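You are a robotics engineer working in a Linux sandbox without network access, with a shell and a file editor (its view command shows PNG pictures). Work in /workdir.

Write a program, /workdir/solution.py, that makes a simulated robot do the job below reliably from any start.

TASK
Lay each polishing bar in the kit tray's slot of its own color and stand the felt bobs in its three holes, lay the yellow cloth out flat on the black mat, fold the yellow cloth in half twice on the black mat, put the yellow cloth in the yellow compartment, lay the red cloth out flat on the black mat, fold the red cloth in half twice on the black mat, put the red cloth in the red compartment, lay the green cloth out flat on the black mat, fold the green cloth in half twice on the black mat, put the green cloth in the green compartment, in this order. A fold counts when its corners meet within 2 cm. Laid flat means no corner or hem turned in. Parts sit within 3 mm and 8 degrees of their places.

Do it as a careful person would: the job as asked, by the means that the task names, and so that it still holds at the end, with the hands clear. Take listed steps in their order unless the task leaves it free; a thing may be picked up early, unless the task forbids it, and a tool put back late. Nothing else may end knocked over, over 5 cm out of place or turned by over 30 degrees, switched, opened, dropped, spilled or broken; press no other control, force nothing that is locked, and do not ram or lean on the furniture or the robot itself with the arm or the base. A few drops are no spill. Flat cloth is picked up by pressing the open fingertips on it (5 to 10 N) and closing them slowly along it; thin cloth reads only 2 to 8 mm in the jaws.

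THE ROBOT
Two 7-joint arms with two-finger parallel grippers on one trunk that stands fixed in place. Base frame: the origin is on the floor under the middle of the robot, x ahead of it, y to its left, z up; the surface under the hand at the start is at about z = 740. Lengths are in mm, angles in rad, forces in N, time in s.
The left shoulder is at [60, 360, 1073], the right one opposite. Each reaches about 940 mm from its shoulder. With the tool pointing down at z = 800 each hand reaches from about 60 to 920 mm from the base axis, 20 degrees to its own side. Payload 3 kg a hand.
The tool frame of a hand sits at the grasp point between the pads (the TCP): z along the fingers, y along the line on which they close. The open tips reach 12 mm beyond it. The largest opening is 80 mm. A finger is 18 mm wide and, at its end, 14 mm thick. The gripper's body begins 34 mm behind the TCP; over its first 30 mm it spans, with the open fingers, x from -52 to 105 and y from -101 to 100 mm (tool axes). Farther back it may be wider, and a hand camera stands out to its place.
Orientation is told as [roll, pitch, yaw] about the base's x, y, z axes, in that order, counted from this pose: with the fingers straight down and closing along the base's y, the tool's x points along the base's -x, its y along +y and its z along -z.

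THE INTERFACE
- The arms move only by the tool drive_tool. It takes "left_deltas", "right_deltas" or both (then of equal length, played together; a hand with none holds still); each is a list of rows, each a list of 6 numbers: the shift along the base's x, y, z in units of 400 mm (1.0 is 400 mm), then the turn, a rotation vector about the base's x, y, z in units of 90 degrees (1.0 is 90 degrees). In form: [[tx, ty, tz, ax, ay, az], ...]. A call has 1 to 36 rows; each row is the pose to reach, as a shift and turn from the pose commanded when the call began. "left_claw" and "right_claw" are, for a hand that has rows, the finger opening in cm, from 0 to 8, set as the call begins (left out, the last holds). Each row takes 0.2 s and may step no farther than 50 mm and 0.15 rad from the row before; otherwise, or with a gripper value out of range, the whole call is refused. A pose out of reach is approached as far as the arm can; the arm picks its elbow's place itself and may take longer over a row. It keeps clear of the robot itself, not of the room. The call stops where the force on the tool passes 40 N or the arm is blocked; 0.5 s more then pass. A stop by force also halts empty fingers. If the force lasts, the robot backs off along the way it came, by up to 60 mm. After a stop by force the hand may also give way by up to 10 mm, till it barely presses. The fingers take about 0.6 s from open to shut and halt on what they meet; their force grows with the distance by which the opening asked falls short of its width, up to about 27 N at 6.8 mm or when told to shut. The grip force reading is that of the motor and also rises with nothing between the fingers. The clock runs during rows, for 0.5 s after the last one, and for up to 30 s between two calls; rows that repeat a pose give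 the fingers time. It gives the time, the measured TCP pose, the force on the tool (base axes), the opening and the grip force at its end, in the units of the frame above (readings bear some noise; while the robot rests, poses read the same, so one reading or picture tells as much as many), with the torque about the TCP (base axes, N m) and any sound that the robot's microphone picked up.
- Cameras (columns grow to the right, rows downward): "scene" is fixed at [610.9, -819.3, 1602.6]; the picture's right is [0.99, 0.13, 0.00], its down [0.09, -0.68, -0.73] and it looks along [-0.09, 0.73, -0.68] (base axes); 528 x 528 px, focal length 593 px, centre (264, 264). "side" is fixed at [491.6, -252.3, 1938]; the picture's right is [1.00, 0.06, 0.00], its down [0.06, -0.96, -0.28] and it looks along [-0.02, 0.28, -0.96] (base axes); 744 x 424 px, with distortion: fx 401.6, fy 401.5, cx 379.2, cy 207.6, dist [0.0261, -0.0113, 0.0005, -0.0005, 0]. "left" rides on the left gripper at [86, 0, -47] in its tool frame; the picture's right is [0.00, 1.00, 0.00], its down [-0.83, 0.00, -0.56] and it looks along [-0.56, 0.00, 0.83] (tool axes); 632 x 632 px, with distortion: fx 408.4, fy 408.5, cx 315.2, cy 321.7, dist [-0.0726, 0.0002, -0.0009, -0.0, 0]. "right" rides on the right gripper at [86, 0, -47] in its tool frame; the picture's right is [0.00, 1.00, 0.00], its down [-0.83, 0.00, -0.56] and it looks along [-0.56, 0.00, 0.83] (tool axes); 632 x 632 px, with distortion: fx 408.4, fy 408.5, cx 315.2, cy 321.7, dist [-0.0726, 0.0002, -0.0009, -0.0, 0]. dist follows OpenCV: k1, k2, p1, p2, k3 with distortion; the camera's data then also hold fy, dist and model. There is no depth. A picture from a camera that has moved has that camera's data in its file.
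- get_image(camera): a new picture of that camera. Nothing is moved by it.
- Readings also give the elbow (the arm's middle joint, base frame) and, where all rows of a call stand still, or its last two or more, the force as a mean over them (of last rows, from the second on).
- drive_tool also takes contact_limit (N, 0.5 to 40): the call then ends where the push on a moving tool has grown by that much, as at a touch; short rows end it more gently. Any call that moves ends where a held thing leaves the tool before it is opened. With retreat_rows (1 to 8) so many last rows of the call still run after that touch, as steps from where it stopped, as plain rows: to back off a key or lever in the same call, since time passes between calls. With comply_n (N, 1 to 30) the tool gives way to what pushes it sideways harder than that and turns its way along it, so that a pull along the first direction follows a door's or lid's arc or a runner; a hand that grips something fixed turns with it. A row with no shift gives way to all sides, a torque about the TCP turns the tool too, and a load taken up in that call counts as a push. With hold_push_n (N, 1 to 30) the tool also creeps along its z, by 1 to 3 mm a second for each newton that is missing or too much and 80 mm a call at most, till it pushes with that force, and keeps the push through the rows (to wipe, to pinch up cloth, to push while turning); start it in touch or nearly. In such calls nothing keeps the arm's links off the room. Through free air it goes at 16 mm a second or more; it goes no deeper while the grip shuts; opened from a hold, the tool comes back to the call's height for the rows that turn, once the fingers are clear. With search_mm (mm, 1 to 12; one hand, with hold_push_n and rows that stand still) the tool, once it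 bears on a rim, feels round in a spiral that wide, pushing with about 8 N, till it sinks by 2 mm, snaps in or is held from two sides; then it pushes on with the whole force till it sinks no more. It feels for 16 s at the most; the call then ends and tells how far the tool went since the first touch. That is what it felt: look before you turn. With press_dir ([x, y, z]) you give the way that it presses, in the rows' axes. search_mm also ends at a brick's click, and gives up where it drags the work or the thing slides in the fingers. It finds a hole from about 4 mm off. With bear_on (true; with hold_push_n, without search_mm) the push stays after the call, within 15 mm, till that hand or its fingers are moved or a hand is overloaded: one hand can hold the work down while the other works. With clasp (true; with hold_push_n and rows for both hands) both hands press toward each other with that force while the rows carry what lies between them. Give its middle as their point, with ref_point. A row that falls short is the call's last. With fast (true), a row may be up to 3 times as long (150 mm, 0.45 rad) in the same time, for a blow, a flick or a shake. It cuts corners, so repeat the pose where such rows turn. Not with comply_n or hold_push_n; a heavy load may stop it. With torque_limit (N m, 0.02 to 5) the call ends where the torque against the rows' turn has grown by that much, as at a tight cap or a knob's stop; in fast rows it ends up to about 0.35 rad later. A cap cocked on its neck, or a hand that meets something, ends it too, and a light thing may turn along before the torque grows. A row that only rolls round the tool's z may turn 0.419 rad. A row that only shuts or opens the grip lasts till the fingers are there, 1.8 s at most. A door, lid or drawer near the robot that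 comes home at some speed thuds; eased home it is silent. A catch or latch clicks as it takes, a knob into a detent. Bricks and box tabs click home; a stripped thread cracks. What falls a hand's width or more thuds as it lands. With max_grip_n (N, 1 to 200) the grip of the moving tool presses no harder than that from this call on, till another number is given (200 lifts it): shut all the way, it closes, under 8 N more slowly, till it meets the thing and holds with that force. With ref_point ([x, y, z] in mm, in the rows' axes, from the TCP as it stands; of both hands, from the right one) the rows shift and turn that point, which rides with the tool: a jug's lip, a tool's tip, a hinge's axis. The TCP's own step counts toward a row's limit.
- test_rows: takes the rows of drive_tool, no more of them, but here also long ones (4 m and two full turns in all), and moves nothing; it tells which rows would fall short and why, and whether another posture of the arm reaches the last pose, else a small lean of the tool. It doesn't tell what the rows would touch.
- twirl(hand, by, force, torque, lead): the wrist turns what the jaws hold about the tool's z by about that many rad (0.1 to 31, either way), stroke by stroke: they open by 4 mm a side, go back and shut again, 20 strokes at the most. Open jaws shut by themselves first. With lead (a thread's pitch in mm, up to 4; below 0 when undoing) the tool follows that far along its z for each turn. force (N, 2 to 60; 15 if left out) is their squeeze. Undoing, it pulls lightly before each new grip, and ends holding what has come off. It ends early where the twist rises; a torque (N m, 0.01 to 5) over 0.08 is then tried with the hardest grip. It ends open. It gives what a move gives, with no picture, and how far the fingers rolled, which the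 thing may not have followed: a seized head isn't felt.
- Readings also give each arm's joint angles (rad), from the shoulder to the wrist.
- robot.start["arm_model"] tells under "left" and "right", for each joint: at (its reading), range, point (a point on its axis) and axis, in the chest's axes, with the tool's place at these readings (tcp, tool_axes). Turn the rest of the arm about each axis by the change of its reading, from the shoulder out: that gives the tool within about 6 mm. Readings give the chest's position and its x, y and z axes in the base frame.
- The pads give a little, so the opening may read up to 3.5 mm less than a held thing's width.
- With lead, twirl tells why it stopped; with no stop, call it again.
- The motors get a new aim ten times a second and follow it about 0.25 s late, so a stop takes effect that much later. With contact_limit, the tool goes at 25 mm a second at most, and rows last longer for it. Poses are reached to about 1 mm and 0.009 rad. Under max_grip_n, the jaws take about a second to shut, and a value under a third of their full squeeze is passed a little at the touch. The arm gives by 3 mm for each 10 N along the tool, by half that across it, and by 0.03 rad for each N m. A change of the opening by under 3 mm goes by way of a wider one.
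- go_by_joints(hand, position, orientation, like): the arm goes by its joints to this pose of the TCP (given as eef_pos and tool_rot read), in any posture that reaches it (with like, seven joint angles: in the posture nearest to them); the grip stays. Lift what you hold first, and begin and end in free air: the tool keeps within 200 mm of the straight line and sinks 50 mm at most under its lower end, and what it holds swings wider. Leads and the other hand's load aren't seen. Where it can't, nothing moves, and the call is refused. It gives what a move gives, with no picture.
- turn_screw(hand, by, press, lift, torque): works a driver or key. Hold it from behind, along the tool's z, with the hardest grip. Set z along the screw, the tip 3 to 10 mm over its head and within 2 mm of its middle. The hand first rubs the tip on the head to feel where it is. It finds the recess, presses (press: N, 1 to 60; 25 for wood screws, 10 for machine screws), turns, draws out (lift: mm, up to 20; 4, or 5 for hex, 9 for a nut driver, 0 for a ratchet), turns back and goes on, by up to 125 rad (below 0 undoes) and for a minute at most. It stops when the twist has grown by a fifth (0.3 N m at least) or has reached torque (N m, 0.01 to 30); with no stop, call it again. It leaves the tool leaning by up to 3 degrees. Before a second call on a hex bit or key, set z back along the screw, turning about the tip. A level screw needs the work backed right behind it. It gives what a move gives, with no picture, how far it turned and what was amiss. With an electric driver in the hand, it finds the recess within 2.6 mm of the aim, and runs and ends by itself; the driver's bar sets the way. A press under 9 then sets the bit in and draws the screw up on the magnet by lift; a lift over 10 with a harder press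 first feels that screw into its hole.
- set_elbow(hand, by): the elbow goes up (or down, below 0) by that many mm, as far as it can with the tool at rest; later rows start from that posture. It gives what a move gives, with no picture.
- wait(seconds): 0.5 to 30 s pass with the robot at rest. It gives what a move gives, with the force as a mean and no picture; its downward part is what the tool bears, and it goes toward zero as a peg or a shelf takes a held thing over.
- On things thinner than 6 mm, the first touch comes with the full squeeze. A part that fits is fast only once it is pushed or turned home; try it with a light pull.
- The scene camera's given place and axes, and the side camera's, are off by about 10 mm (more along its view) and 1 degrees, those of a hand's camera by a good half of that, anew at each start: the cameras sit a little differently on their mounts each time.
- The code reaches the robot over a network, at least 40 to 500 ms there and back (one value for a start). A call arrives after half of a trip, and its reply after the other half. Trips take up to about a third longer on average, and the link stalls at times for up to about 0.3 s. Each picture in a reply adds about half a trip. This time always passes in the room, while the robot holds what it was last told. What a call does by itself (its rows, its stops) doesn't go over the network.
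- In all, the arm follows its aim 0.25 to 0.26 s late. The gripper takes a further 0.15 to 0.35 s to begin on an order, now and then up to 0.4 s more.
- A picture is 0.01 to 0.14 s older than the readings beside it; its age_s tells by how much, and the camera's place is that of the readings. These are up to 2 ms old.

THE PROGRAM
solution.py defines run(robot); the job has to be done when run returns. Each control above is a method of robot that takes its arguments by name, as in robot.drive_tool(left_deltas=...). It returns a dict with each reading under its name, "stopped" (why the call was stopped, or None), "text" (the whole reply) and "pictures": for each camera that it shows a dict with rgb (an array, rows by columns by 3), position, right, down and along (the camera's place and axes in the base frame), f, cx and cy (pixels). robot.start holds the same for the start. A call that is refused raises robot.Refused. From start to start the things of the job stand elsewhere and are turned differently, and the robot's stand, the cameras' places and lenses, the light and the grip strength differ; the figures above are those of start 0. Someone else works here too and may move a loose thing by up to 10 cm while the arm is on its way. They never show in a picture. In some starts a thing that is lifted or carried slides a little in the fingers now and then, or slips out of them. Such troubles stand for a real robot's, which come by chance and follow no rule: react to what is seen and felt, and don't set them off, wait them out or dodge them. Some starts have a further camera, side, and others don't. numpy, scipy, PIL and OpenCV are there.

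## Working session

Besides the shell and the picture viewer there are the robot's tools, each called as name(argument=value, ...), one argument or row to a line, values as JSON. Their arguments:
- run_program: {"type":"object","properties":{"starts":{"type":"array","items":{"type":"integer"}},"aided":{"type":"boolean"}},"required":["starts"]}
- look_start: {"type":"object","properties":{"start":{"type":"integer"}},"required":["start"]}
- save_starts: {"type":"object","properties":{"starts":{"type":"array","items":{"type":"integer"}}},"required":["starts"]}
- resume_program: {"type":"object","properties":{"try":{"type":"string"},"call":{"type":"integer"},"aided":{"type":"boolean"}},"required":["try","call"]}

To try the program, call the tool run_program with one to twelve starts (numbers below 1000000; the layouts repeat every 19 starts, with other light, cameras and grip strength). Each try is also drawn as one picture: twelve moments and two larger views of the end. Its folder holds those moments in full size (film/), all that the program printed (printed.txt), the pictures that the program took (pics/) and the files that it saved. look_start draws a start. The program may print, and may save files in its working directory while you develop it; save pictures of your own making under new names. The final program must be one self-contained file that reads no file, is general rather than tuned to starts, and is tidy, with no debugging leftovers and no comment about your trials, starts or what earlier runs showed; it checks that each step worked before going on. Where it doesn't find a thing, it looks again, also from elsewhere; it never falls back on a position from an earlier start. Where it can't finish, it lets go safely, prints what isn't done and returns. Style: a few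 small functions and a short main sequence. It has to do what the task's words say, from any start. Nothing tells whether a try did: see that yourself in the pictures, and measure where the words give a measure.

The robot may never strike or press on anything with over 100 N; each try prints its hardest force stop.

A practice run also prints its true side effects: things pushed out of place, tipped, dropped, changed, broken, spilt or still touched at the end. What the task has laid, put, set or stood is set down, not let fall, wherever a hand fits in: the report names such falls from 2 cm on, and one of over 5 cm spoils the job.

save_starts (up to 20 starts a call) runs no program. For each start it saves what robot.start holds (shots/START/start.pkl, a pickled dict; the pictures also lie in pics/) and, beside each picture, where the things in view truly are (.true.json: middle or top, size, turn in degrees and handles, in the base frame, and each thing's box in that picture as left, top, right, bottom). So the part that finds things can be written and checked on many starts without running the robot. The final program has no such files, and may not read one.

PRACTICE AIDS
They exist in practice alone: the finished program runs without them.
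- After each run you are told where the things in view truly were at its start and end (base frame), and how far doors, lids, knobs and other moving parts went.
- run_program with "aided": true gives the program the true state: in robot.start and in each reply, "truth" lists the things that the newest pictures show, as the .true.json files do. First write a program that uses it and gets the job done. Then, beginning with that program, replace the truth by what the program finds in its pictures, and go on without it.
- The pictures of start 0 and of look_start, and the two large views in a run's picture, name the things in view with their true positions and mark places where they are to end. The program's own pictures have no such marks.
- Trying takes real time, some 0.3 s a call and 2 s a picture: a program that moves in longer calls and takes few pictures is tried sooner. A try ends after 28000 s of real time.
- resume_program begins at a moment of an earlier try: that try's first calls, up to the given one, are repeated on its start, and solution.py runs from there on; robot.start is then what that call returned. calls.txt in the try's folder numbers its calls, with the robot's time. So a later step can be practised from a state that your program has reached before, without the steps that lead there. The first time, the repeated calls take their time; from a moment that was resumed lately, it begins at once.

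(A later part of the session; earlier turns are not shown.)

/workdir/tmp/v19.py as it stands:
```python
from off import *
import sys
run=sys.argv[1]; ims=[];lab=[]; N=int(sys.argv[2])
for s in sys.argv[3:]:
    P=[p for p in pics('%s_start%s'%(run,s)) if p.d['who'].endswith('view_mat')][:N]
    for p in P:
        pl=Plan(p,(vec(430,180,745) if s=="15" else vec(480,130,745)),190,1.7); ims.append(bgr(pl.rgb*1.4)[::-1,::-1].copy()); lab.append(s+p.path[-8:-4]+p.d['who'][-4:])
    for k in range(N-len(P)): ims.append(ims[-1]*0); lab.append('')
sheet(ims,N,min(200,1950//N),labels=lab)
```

run_program(
  starts=[0,2,3,4,5,6,8,9,10,11,15,17],
  aided=true,
)

```text
start 0: the program ran to its end; ended at 278 s after 180 calls; force stops 5, the hardest at 40 N; side effects: none; picture: runs/018_start0/film.png
truly, at the start (base frame, mm): felt bob middle [728.0, -94.0, 772.0], turned -62.0 degrees; felt bob middle [747.0, -129.0, 772.0], turned -62.0 degrees; felt bob middle [766.0, -165.0, 772.0], turned -62.0 degrees; white polishing bar middle [732.0, 62.0, 752.0], turned -96.0 degrees; brown polishing bar middle [690.0, 1.0, 752.0], turned -97.0 degrees; blue polishing bar middle [714.0, 140.0, 752.0], turned -94.0 degrees; yellow cloth middle [430.0, 384.0, 755.0]; black mat top [480.0, 130.0, 743.0], turned -90.0 degrees; yellow compartment top [427.0, -122.0, 746.0], turned -90.0 degrees; red cloth middle [602.0, 380.0, 753.0]; red compartment top [427.0, -288.0, 746.0], turned -90.0 degrees; green cloth middle [716.0, 236.0, 755.0]; green compartment top [593.0, -288.0, 746.0], turned -90.0 degrees; cream impeller middle [385.0, -550.0, 746.0], turned -76.0 degrees; hose tail middle [560.0, -545.0, 776.0], turned -90.0 degrees; cream impeller middle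 [467.0, -550.0, 746.0], turned -68.0 degrees
truly, at the end (base frame, mm): felt bob middle [728.0, -94.0, 772.0], turned -62.0 degrees; felt bob middle [747.0, -129.0, 772.0], turned -62.0 degrees; felt bob middle [766.0, -165.0, 772.0], turned -62.0 degrees; white polishing bar middle [732.0, 62.0, 752.0], turned -96.0 degrees; brown polishing bar middle [690.0, 1.0, 752.0], turned -97.0 degrees; blue polishing bar middle [714.0, 140.0, 752.0], turned -94.0 degrees; yellow cloth middle [488.0, 114.0, 747.0]; black mat top [480.0, 130.0, 743.0], turned -90.0 degrees; yellow compartment top [427.0, -122.0, 746.0], turned -90.0 degrees; red cloth middle [602.0, 380.0, 753.0]; red compartment top [427.0, -288.0, 746.0], turned -90.0 degrees; green cloth middle [716.0, 236.0, 755.0]; green compartment top [593.0, -288.0, 746.0], turned -90.0 degrees; polishing kit tray middle [510.0, -205.0, 757.0], turned -90.0 degrees

start 2: the program ran to its end; ended at 282 s after 188 calls; force stops 5, the hardest at 40 N; side effects: none; picture: runs/018_start2/film.png
truly, at the start (base frame, mm): felt bob middle [797.0, 0.0, 772.0], turned -66.0 degrees; felt bob middle [813.0, -37.0, 772.0], turned -66.0 degrees; felt bob middle [830.0, -73.0, 772.0], turned -66.0 degrees; white polishing bar middle [690.0, 58.0, 752.0], turned -87.0 degrees; brown polishing bar middle [701.0, 0.0, 752.0], turned -83.0 degrees; blue polishing bar middle [736.0, 131.0, 752.0], turned -77.0 degrees; yellow cloth middle [430.0, 384.0, 755.0]; black mat top [480.0, 130.0, 743.0], turned -90.0 degrees; yellow compartment top [427.0, -122.0, 746.0], turned -90.0 degrees; red cloth middle [602.0, 380.0, 753.0]; red compartment top [427.0, -288.0, 746.0], turned -90.0 degrees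; green cloth middle [716.0, 236.0, 755.0]; green compartment top [593.0, -288.0, 746.0], turned -90.0 degrees; cream impeller middle [385.0, -550.0, 746.0], turned -76.0 degrees; hose tail middle [560.0, -545.0, 776.0], turned -90.0 degrees; cream impeller middle [467.0, -550.0, 746.0], turned -68.0 degrees
truly, at the end (base frame, mm): felt bob middle [797.0, 0.0, 772.0], turned -66.0 degrees; felt bob middle [813.0, -37.0, 772.0], turned -66.0 degrees; felt bob middle [830.0, -73.0, 772.0], turned -66.0 degrees; white polishing bar middle [690.0, 58.0, 752.0], turned -87.0 degrees; brown polishing bar middle [701.0, 0.0, 752.0], turned -83.0 degrees; blue polishing bar middle [736.0, 131.0, 752.0], turned -77.0 degrees; yellow cloth middle [460.0, 111.0, 747.0]; black mat top [480.0, 130.0, 743.0], turned -90.0 degrees; yellow compartment top [427.0, -122.0, 746.0], turned -90.0 degrees; red cloth middle [602.0, 380.0, 753.0]; red compartment top [427.0, -288.0, 746.0], turned -90.0 degrees; green cloth middle [716.0, 236.0, 755.0]; green compartment top [593.0, -288.0, 746.0], turned -90.0 degrees; polishing kit tray middle [510.0, -205.0, 757.0], turned -90.0 degrees

start 3: the program ran to its end; ended at 329 s after 199 calls; force stops 3, the hardest at 40 N; side effects: none; picture: runs/018_start3/film.png
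truly, at the start (base frame, mm): felt bob middle [727.0, -130.0, 772.0], turned -59.0 degrees; felt bob middle [748.0, -164.0, 772.0], turned -59.0 degrees; felt bob middle [768.0, -198.0, 772.0], turned -59.0 degrees; white polishing bar middle [680.0, 59.0, 752.0], turned -82.0 degrees; brown polishing bar middle [712.0, 5.0, 752.0], turned -87.0 degrees; blue polishing bar middle [692.0, 132.0, 752.0], turned -108.0 degrees; yellow cloth middle [430.0, 384.0, 755.0]; black mat top [480.0, 130.0, 743.0], turned -90.0 degrees; yellow compartment top [427.0, -122.0, 746.0], turned -90.0 degrees; red cloth middle [602.0, 380.0, 753.0]; red compartment top [427.0, -288.0, 746.0], turned -90.0 degrees; green cloth middle [716.0, 236.0, 755.0]; green compartment top [593.0, -288.0, 746.0], turned -90.0 degrees; polishing kit tray middle [510.0, -205.0, 757.0], turned -90.0 degrees; narrow drilled block middle [748.0, -164.0, 751.0], turned -59.0 degrees; red poppet middle [560.0, -489.0, 765.0], turned -90.0 degrees
truly, at the end (base frame, mm): felt bob middle [727.0, -130.0, 772.0], turned -59.0 degrees; felt bob middle [748.0, -164.0, 772.0], turned -59.0 degrees; felt bob middle [768.0, -198.0, 772.0], turned -59.0 degrees; white polishing bar middle [702.0, 65.0, 752.0], turned -81.0 degrees; brown polishing bar middle [712.0, 5.0, 752.0], turned -87.0 degrees; blue polishing bar middle [692.0, 132.0, 752.0], turned -108.0 degrees; yellow cloth middle [473.0, 127.0, 748.0]; black mat top [480.0, 130.0, 743.0], turned -90.0 degrees; yellow compartment top [427.0, -122.0, 746.0], turned -90.0 degrees; red cloth middle [602.0, 380.0, 753.0]; red compartment top [427.0, -288.0, 746.0], turned -90.0 degrees; green cloth middle [716.0, 236.0, 755.0]; green compartment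 top [593.0, -288.0, 746.0], turned -90.0 degrees; polishing kit tray middle [510.0, -205.0, 757.0], turned -90.0 degrees

start 4: the program ran to its end; ended at 282 s after 179 calls; force stops 3, the hardest at 40 N; side effects: none; picture: runs/018_start4/film.png
truly, at the start (base frame, mm): felt bob middle [762.0, -127.0, 772.0], turned -100.0 degrees; felt bob middle [755.0, -167.0, 772.0], turned -100.0 degrees; felt bob middle [748.0, -206.0, 772.0], turned -100.0 degrees; white polishing bar middle [693.0, 59.0, 752.0], turned -78.0 degrees; brown polishing bar middle [731.0, -1.0, 752.0], turned -95.0 degrees; blue polishing bar middle [741.0, 123.0, 752.0], turned -82.0 degrees; yellow cloth middle [430.0, 384.0, 755.0]; black mat top [480.0, 130.0, 743.0], turned -90.0 degrees; yellow compartment top [427.0, -122.0, 746.0], turned -90.0 degrees; red cloth middle [602.0, 380.0, 753.0]; red compartment top [427.0, -288.0, 746.0], turned -90.0 degrees; green cloth middle [716.0, 236.0, 755.0]; green compartment top [593.0, -288.0, 746.0], turned -90.0 degrees; polishing kit tray middle [510.0, -205.0, 757.0], turned -90.0 degrees; narrow drilled block middle [755.0, -167.0, 751.0], turned -100.0 degrees
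truly, at the end (base frame, mm): felt bob middle [762.0, -127.0, 772.0], turned -100.0 degrees; felt bob middle [755.0, -167.0, 772.0], turned -100.0 degrees; felt bob middle [748.0, -206.0, 772.0], turned -100.0 degrees; white polishing bar middle [693.0, 59.0, 752.0], turned -78.0 degrees; brown polishing bar middle [731.0, -1.0, 752.0], turned -95.0 degrees; blue polishing bar middle [741.0, 123.0, 752.0], turned -82.0 degrees; yellow cloth middle [482.0, 122.0, 746.0]; black mat top [480.0, 130.0, 743.0], turned -90.0 degrees; yellow compartment top [427.0, -122.0, 746.0], turned -90.0 degrees; red cloth middle [602.0, 380.0, 753.0]; red compartment top [427.0, -288.0, 746.0], turned -90.0 degrees; green cloth middle [716.0, 236.0, 755.0]; green compartment top [593.0, -288.0, 746.0], turned -90.0 degrees; polishing kit tray middle [510.0, -205.0, 757.0], turned -90.0 degrees

start 5: the program ran to its end; ended at 279 s after 176 calls; force stops 1, the hardest at 40 N; side effects: none; picture: runs/018_start5/film.png
truly, at the start (base frame, mm): felt bob middle [762.0, -82.0, 772.0], turned -62.0 degrees; felt bob middle [781.0, -117.0, 772.0], turned -62.0 degrees; felt bob middle [800.0, -152.0, 772.0], turned -62.0 degrees; white polishing bar middle [717.0, 60.0, 752.0], turned -82.0 degrees; brown polishing bar middle [701.0, 3.0, 752.0], turned -83.0 degrees; blue polishing bar middle [699.0, 124.0, 752.0], turned -73.0 degrees; yellow cloth middle [429.0, 384.0, 755.0]; black mat top [480.0, 130.0, 743.0], turned -90.0 degrees; yellow compartment top [427.0, -122.0, 746.0], turned -90.0 degrees; red cloth middle [602.0, 380.0, 753.0]; red compartment top [427.0, -288.0, 746.0], turned -90.0 degrees; green cloth middle [716.0, 237.0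, 755.0]; green compartment top [593.0, -288.0, 746.0], turned -90.0 degrees; polishing kit tray middle [510.0, -205.0, 757.0], turned -90.0 degrees; narrow drilled block middle [781.0, -117.0, 751.0], turned -62.0 degrees; brass taper plug middle [416.0, 784.0, 769.0], turned -56.0 degrees
truly, at the end (base frame, mm): felt bob middle [762.0, -82.0, 772.0], turned -62.0 degrees; felt bob middle [781.0, -117.0, 772.0], turned -62.0 degrees; felt bob middle [800.0, -152.0, 772.0], turned -62.0 degrees; white polishing bar middle [717.0, 60.0, 752.0], turned -82.0 degrees; brown polishing bar middle [701.0, 3.0, 752.0], turned -83.0 degrees; blue polishing bar middle [699.0, 124.0, 752.0], turned -73.0 degrees; yellow cloth middle [468.0, 147.0, 751.0]; black mat top [480.0, 130.0, 743.0], turned -90.0 degrees; yellow compartment top [427.0, -122.0, 746.0], turned -90.0 degrees; red cloth middle [602.0, 380.0, 753.0]; red compartment top [427.0, -288.0, 746.0], turned -90.0 degrees; green cloth middle [716.0, 237.0, 755.0]; polishing kit tray middle [510.0, -205.0, 757.0], turned -90.0 degrees

start 6: the program ran to its end; ended at 210 s after 114 calls; force stops 0; side effects: none; picture: runs/018_start6/film.png
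truly, at the start (base frame, mm): felt bob middle [798.0, -35.0, 772.0], turned -102.0 degrees; felt bob middle [790.0, -74.0, 772.0], turned -102.0 degrees; felt bob middle [782.0, -113.0, 772.0], turned -102.0 degrees; white polishing bar middle [684.0, 70.0, 752.0], turned -95.0 degrees; brown polishing bar middle [678.0, 6.0, 752.0], turned -93.0 degrees; blue polishing bar middle [697.0, 130.0, 752.0], turned -88.0 degrees; yellow cloth middle [429.0, 384.0, 755.0]; black mat top [480.0, 130.0, 743.0], turned -90.0 degrees; yellow compartment top [427.0, -122.0, 746.0], turned -90.0 degrees; red cloth middle [602.0, 380.0, 753.0]; red compartment top [427.0, -288.0, 746.0], turned -90.0 degrees; green cloth middle [716.0, 237.0, 755.0]; green compartment top [593.0, -288.0, 746.0], turned -90.0 degrees; polishing kit tray middle [510.0, -205.0, 757.0], turned -90.0 degrees; narrow drilled block middle [790.0, -74.0, 751.0], turned -102.0 degrees
truly, at the end (base frame, mm): felt bob middle [798.0, -35.0, 772.0], turned -102.0 degrees; felt bob middle [790.0, -74.0, 772.0], turned -102.0 degrees; felt bob middle [782.0, -113.0, 772.0], turned -102.0 degrees; white polishing bar middle [684.0, 70.0, 752.0], turned -95.0 degrees; brown polishing bar middle [678.0, 6.0, 752.0], turned -93.0 degrees; blue polishing bar middle [697.0, 130.0, 752.0], turned -88.0 degrees; yellow cloth middle [499.0, 156.0, 754.0]; black mat top [480.0, 130.0, 743.0], turned -90.0 degrees; yellow compartment top [427.0, -122.0, 746.0], turned -90.0 degrees; red cloth middle [602.0, 380.0, 753.0]; red compartment top [427.0, -288.0, 746.0], turned -90.0 degrees; green cloth middle [716.0, 237.0, 755.0]; green compartment top [593.0, -288.0, 746.0], turned -90.0 degrees; polishing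 kit tray middle [510.0, -205.0, 757.0], turned -90.0 degrees

start 8: the program ran to its end; ended at 395 s after 205 calls; force stops 2, the hardest at 40 N; side effects: none; picture: runs/018_start8/film.png
truly, at the start (base frame, mm): felt bob middle [761.0, -61.0, 772.0], turned -96.0 degrees; felt bob middle [757.0, -101.0, 772.0], turned -96.0 degrees; felt bob middle [753.0, -141.0, 772.0], turned -96.0 degrees; white polishing bar middle [721.0, 51.0, 752.0], turned -81.0 degrees; brown polishing bar middle [690.0, -2.0, 752.0], turned -92.0 degrees; blue polishing bar middle [709.0, 144.0, 752.0], turned -91.0 degrees; yellow cloth middle [430.0, 384.0, 755.0]; black mat top [480.0, 130.0, 743.0], turned -90.0 degrees; yellow compartment top [427.0, -122.0, 746.0], turned -90.0 degrees; red cloth middle [602.0, 380.0, 753.0]; red compartment top [427.0, -288.0, 746.0], turned -90.0 degrees; green cloth middle [716.0, 236.0, 755.0]; green compartment top [593.0, -288.0, 746.0], turned -90.0 degrees; polishing kit tray middle [510.0, -205.0, 757.0], turned -90.0 degrees; narrow drilled block middle [757.0, -101.0, 751.0], turned -96.0 degrees
truly, at the end (base frame, mm): felt bob middle [761.0, -61.0, 772.0], turned -96.0 degrees; felt bob middle [757.0, -101.0, 772.0], turned -96.0 degrees; felt bob middle [753.0, -141.0, 772.0], turned -96.0 degrees; white polishing bar middle [721.0, 51.0, 752.0], turned -81.0 degrees; brown polishing bar middle [690.0, -2.0, 752.0], turned -92.0 degrees; blue polishing bar middle [709.0, 144.0, 752.0], turned -91.0 degrees; yellow cloth middle [533.0, 121.0, 746.0]; black mat top [480.0, 130.0, 743.0], turned -90.0 degrees; yellow compartment top [427.0, -122.0, 746.0], turned -90.0 degrees; red cloth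 middle [602.0, 380.0, 753.0]; red compartment top [427.0, -288.0, 746.0], turned -90.0 degrees; green cloth middle [716.0, 236.0, 755.0]; green compartment top [593.0, -288.0, 746.0], turned -90.0 degrees; polishing kit tray middle [510.0, -205.0, 757.0], turned -90.0 degrees; narrow drilled block middle [757.0, -101.0, 751.0], turned -96.0 degrees

start 9: the program ran to its end; ended at 324 s after 174 calls; force stops 8, the hardest at 40 N; side effects: none; picture: runs/018_start9/film.png
truly, at the start (base frame, mm): felt bob middle [776.0, -63.0, 772.0], turned -120.0 degrees; felt bob middle [756.0, -98.0, 772.0], turned -120.0 degrees; felt bob middle [736.0, -133.0, 772.0], turned -120.0 degrees; white polishing bar middle [691.0, 50.0, 752.0], turned -83.0 degrees; brown polishing bar middle [690.0, -2.0, 752.0], turned -92.0 degrees; blue polishing bar middle [738.0, 111.0, 752.0], turned -79.0 degrees; yellow cloth middle [430.0, 384.0, 755.0]; black mat top [480.0, 130.0, 743.0], turned -90.0 degrees; yellow compartment top [427.0, -122.0, 746.0], turned -90.0 degrees; red cloth middle [602.0, 380.0, 753.0]; red compartment top [427.0, -288.0, 746.0], turned -90.0 degrees; green cloth middle [716.0, 236.0, 755.0]; green compartment top [593.0, -288.0, 746.0], turned -90.0 degrees; polishing kit tray middle [510.0, -205.0, 757.0], turned -90.0 degrees; narrow drilled block middle [756.0, -98.0, 751.0], turned -120.0 degrees
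truly, at the end (base frame, mm): felt bob middle [776.0, -63.0, 772.0], turned -120.0 degrees; felt bob middle [756.0, -98.0, 772.0], turned -120.0 degrees; felt bob middle [736.0, -133.0, 772.0], turned -120.0 degrees; white polishing bar middle [691.0, 50.0, 752.0], turned -83.0 degrees; brown polishing bar middle [690.0, -2.0, 752.0], turned -92.0 degrees; blue polishing bar middle [738.0, 111.0, 752.0], turned -79.0 degrees; yellow cloth middle [478.0, 122.0, 748.0]; black mat top [480.0, 130.0, 743.0], turned -90.0 degrees; yellow compartment top [427.0, -122.0, 746.0], turned -90.0 degrees; red cloth middle [602.0, 380.0, 753.0]; red compartment top [427.0, -288.0, 746.0], turned -90.0 degrees; green cloth middle [716.0, 236.0, 755.0]; green compartment top [593.0, -288.0, 746.0], turned -90.0 degrees; polishing kit tray middle [510.0, -205.0, 757.0], turned -90.0 degrees; narrow drilled block middle [756.0, -98.0, 751.0], turned -120.0 degrees

start 10: the program ran to its end; ended at 321 s after 212 calls; force stops 6, the hardest at 40 N; side effects: none; picture: runs/018_start10/film.png
truly, at the start (base frame, mm): felt bob middle [737.0, -75.0, 772.0], turned -103.0 degrees; felt bob middle [729.0, -114.0, 772.0], turned -103.0 degrees; felt bob middle [720.0, -153.0, 772.0], turned -103.0 degrees; white polishing bar middle [720.0, 54.0, 752.0], turned -89.0 degrees; brown polishing bar middle [700.0, 5.0, 752.0], turned -93.0 degrees; blue polishing bar middle [698.0, 123.0, 752.0], turned -72.0 degrees; yellow cloth middle [429.0, 384.0, 755.0]; black mat top [480.0, 130.0, 743.0], turned -90.0 degrees; yellow compartment top [427.0, -122.0, 746.0], turned -90.0 degrees; red cloth middle [602.0, 380.0, 753.0]; red compartment top [427.0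, -288.0, 746.0], turned -90.0 degrees; green cloth middle [716.0, 237.0, 755.0]; green compartment top [593.0, -288.0, 746.0], turned -90.0 degrees; polishing kit tray middle [510.0, -205.0, 757.0], turned -90.0 degrees; narrow drilled block middle [729.0, -114.0, 751.0], turned -103.0 degrees
truly, at the end (base frame, mm): felt bob middle [737.0, -75.0, 772.0], turned -103.0 degrees; felt bob middle [729.0, -114.0, 772.0], turned -103.0 degrees; felt bob middle [720.0, -153.0, 772.0], turned -103.0 degrees; white polishing bar middle [720.0, 54.0, 752.0], turned -89.0 degrees; brown polishing bar middle [700.0, 5.0, 752.0], turned -93.0 degrees; blue polishing bar middle [698.0, 123.0, 752.0], turned -72.0 degrees; yellow cloth middle [470.0, 112.0, 747.0]; black mat top [480.0, 130.0, 743.0], turned -90.0 degrees; yellow compartment top [427.0, -122.0, 746.0], turned -90.0 degrees; red cloth middle [602.0, 380.0, 753.0]; red compartment top [427.0, -288.0, 746.0], turned -90.0 degrees; green cloth middle [716.0, 237.0, 755.0]; green compartment top [593.0, -288.0, 746.0], turned -90.0 degrees; polishing kit tray middle [510.0, -205.0, 757.0], turned -90.0 degrees; narrow drilled block middle [729.0, -114.0, 751.0], turned -103.0 degrees

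start 11: the program ran to its end; ended at 337 s after 209 calls; force stops 6, the hardest at 40 N; side effects: none; picture: runs/018_start11/film.png
truly, at the start (base frame, mm): felt bob middle [727.0, -145.0, 772.0], turned -94.0 degrees; felt bob middle [724.0, -184.0, 772.0], turned -94.0 degrees; felt bob middle [721.0, -224.0, 772.0], turned -94.0 degrees; white polishing bar middle [723.0, 64.0, 752.0], turned -84.0 degrees; brown polishing bar middle [712.0, 13.0, 752.0], turned -88.0 degrees; blue polishing bar middle [713.0, 138.0, 752.0], turned -93.0 degrees; yellow cloth middle [429.0, 384.0, 755.0]; black mat top [480.0, 130.0, 743.0], turned -90.0 degrees; yellow compartment top [427.0, -122.0, 746.0], turned -90.0 degrees; red cloth middle [602.0, 380.0, 753.0]; red compartment top [427.0, -288.0, 746.0], turned -90.0 degrees; green cloth middle [716.0, 237.0, 755.0]; green compartment top [593.0, -288.0, 746.0], turned -90.0 degrees; polishing kit tray middle [510.0, -205.0, 757.0], turned -90.0 degrees; narrow drilled block middle [724.0, -184.0, 751.0], turned -94.0 degrees
truly, at the end (base frame, mm): felt bob middle [727.0, -145.0, 772.0], turned -94.0 degrees; felt bob middle [724.0, -184.0, 772.0], turned -94.0 degrees; felt bob middle [721.0, -224.0, 772.0], turned -94.0 degrees; white polishing bar middle [723.0, 64.0, 752.0], turned -84.0 degrees; brown polishing bar middle [712.0, 13.0, 752.0], turned -88.0 degrees; blue polishing bar middle [713.0, 138.0, 752.0], turned -93.0 degrees; yellow cloth middle [396.0, 205.0, 760.0]; black mat top [480.0, 130.0, 743.0], turned -90.0 degrees; yellow compartment top [427.0, -122.0, 746.0], turned -90.0 degrees; red cloth middle [602.0, 380.0, 753.0]; red compartment top [427.0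, -288.0, 746.0], turned -90.0 degrees; green cloth middle [716.0, 237.0, 755.0]; green compartment top [593.0, -288.0, 746.0], turned -90.0 degrees; polishing kit tray middle [510.0, -205.0, 757.0], turned -90.0 degrees

start 15: the program ran to its end; ended at 241 s after 139 calls; force stops 1, the hardest at 40 N; side effects: none; picture: runs/018_start15/film.png
truly, at the start (base frame, mm): felt bob middle [712.0, -91.0, 772.0], turned -108.0 degrees; felt bob middle [700.0, -129.0, 772.0], turned -108.0 degrees; felt bob middle [688.0, -167.0, 772.0], turned -108.0 degrees; white polishing bar middle [676.0, 103.0, 752.0], turned -84.0 degrees; brown polishing bar middle [640.0, 48.0, 752.0], turned -92.0 degrees; blue polishing bar middle [694.0, 154.0, 752.0], turned -88.0 degrees; yellow cloth middle [380.0, 434.0, 755.0]; black mat top [430.0, 180.0, 743.0], turned -90.0 degrees; yellow compartment top [377.0, -72.0, 746.0], turned -90.0 degrees; red cloth middle [552.0, 430.0, 753.0]; red compartment top [377.0, -238.0, 746.0], turned -90.0 degrees; green cloth middle [666.0, 286.0, 755.0]; green compartment top [543.0, -238.0, 746.0], turned -90.0 degrees; polishing kit tray middle [460.0, -155.0, 757.0], turned -90.0 degrees
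truly, at the end (base frame, mm): felt bob middle [712.0, -91.0, 772.0], turned -108.0 degrees; felt bob middle [700.0, -129.0, 772.0], turned -108.0 degrees; felt bob middle [688.0, -167.0, 772.0], turned -108.0 degrees; white polishing bar middle [676.0, 103.0, 752.0], turned -84.0 degrees; brown polishing bar middle [640.0, 48.0, 752.0], turned -92.0 degrees; blue polishing bar middle [694.0, 154.0, 752.0], turned -88.0 degrees; yellow cloth middle [338.0, 232.0, 749.0]; black mat top [430.0, 180.0, 743.0], turned -90.0 degrees; yellow compartment top [381.0, -66.0, 746.0], turned -90.0 degrees; red cloth middle [552.0, 430.0, 753.0]; red compartment top [382.0, -232.0, 746.0], turned -90.0 degrees; green cloth middle [666.0, 286.0, 755.0]; green compartment top [548.0, -231.0, 746.0], turned -90.0 degrees; polishing kit tray middle [464.0, -149.0, 757.0], turned -90.0 degrees

start 17: the program ran to its end; ended at 375 s after 225 calls; force stops 5, the hardest at 40 N; side effects: none; picture: runs/018_start17/film.png
truly, at the start (base frame, mm): felt bob middle [811.0, -42.0, 772.0], turned -106.0 degrees; felt bob middle [800.0, -81.0, 772.0], turned -106.0 degrees; felt bob middle [789.0, -119.0, 772.0], turned -106.0 degrees; white polishing bar middle [784.0, 114.0, 752.0], turned -91.0 degrees; brown polishing bar middle [789.0, 52.0, 752.0], turned -88.0 degrees; blue polishing bar middle [764.0, 173.0, 752.0], turned -109.0 degrees; yellow cloth middle [480.0, 434.0, 755.0]; black mat top [530.0, 180.0, 743.0], turned -90.0 degrees; yellow compartment top [477.0, -72.0, 746.0], turned -90.0 degrees; red cloth middle [652.0, 430.0, 753.0]; red compartment top [477.0, -238.0, 746.0], turned -90.0 degrees; green cloth middle [766.0, 286.0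, 755.0]; green compartment top [643.0, -238.0, 746.0], turned -90.0 degrees; cream impeller middle [435.0, -585.0, 746.0], turned -90.0 degrees; cream impeller middle [435.0, -500.0, 746.0], turned -76.0 degrees; cream impeller middle [517.0, -585.0, 746.0], turned -99.0 degrees
truly, at the end (base frame, mm): felt bob middle [811.0, -42.0, 772.0], turned -106.0 degrees; felt bob middle [800.0, -81.0, 772.0], turned -106.0 degrees; felt bob middle [789.0, -119.0, 772.0], turned -106.0 degrees; white polishing bar middle [784.0, 114.0, 752.0], turned -91.0 degrees; brown polishing bar middle [789.0, 52.0, 752.0], turned -88.0 degrees; blue polishing bar middle [764.0, 173.0, 752.0], turned -109.0 degrees; yellow cloth middle [477.0, 86.0, 753.0]; black mat top [530.0, 180.0, 743.0], turned -90.0 degrees; yellow compartment top [477.0, -72.0, 746.0], turned -90.0 degrees; red cloth middle [652.0, 430.0, 753.0]; red compartment top [477.0, -238.0, 746.0], turned -90.0 degrees; green cloth middle [766.0, 286.0, 755.0]; green compartment top [643.0, -238.0, 746.0], turned -90.0 degrees; polishing kit tray middle [560.0, -155.0, 757.0], turned -90.0 degrees
```

```bash
cd /workdir; ./py tmp/v19.py 018 8 0 2 3 4 5 6 8 9 10 11 15 17; for s in 0 2 3 4 5 6 8 9 10 11 15 17; do echo "== $s: $(grep -E '^(TROUBLE|LEN|QUAD|LAYFLAT|UNDER|CLAMP|REFUSED|<run|[A-Za-z]*Error)' runs/018_start$s/log.txt | sed -E 's/\.[0-9]+( |$)/ /g; s/diag [0-9]+ [0-9]+ //; s/QUAD/Q/; s/LAYFLAT/LF/' | cut -c1-70 | tr '\n' ';')"; done
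```

```text
== 0: LEN 278 ;LEN 284 ;Q 244 223 228 184 stray 12 ;LF 0 30 22;Q 236 188 243 172 stray 13 ;LF 1 30 22;Q 238 177 237 179 stray 11 ;LF 2 34 14;Q 246 101 255 148 stray 23 ;
== 2: LEN 230 ;LEN 190 ;LEN 197 ;LEN 199 ;Q 235 197 230 197 stray 9 ;LF 0 26 18;Q 240 172 239 167 stray 12 ;
== 3: LEN 269 ;LEN 275 ;LEN 293 ;Q 243 210 233 191 stray 7 ;LF 0 30 22;Q 238 186 242 215 stray 8 ;LF 1 30 22;Q 241 176 242 196 stray 10 ;LF 2 34 14;Q 264 113 233 127 stray 13 ;
== 4: LEN 272 ;LEN 291 ;Q 237 211 238 214 stray 10 ;LF 0 34 14;Q 242 181 240 178 stray 6 ;LF 1 34 14;Q 243 161 241 180 stray 8 ;LF 2 26 18;Q 261 141 259 106 stray 22 ;
== 5: LEN 266 ;LEN 291 ;Q 211 156 224 238 stray 24 ;LF 0 26 18;Q 245 191 221 247 stray 14 ;LF 1 26 18;Q 247 180 237 256 stray 12 ;LF 2 30 22;Q 249 68 236 188 stray 21 ;
== 6: LEN 301 ;Q 245 225 231 227 stray 19 ;LF 0 30 22;TROUBLE the fingers missed the cloth;Q 291 55 183 276 stray 120 ;
== 8: LEN 274 ;LEN 299 ;Q 238 190 243 216 stray 7 ;LF 0 26 18;Q 243 195 236 201 stray 12 ;LF 1 26 18;Q 242 220 238 193 stray 15 ;LF 2 30 22;Q 242 183 237 169 stray 5 ;LF 3 30 22;Q 242 174 238 136 stray 4 ;
== 9: LEN 280 ;Q 242 197 237 204 stray 5 ;LF 0 30 22;Q 246 184 240 184 stray 10 ;LF 1 30 22;Q 241 189 241 192 stray 10 ;LF 2 34 14;Q 259 117 237 139 stray 9 ;
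== 10: LEN 248 ;LEN 276 ;LEN 276 ;LEN 285 ;Q 238 199 228 193 stray 10 ;LF 0 34 14;Q 235 201 238 158 stray 20 ;LF 1 34 14;Q 239 188 234 169 stray 8 ;LF 2 26 18;Q 259 118 236 132 stray 10 ;
== 11: LEN 241 ;LEN 271 ;LEN 273 ;LEN 282 ;Q 246 198 229 196 stray 8 ;LF 0 26 18;Q 249 213 228 208 stray 23 ;LF 1 26 18;Q 237 217 240 212 stray 34 ;LF 2 30 22;Q 68 158 172 217 stray 37 ;
== 15: LEN 270 ;LEN 270 ;LEN 268 ;LEN 270 ;TROUBLE the hands do not get to the cloth;Q 238 230 307 23 stray 22 ;TROUBLE stopped in row 9 (right hand): the force on the tool passed it;Q 237 225 305 21 stray 15 ;
== 17: LEN 242 ;LEN 275 ;LEN 278 ;LEN 280 ;Q 238 200 238 221 stray 16 ;LF 0 26 18;Q 243 207 241 175 stray 8 ;LF 1 26 18;Q 244 204 243 164 stray 11 ;LF 2 30 22;Q 72 192 173 288 stray 69 ;
```

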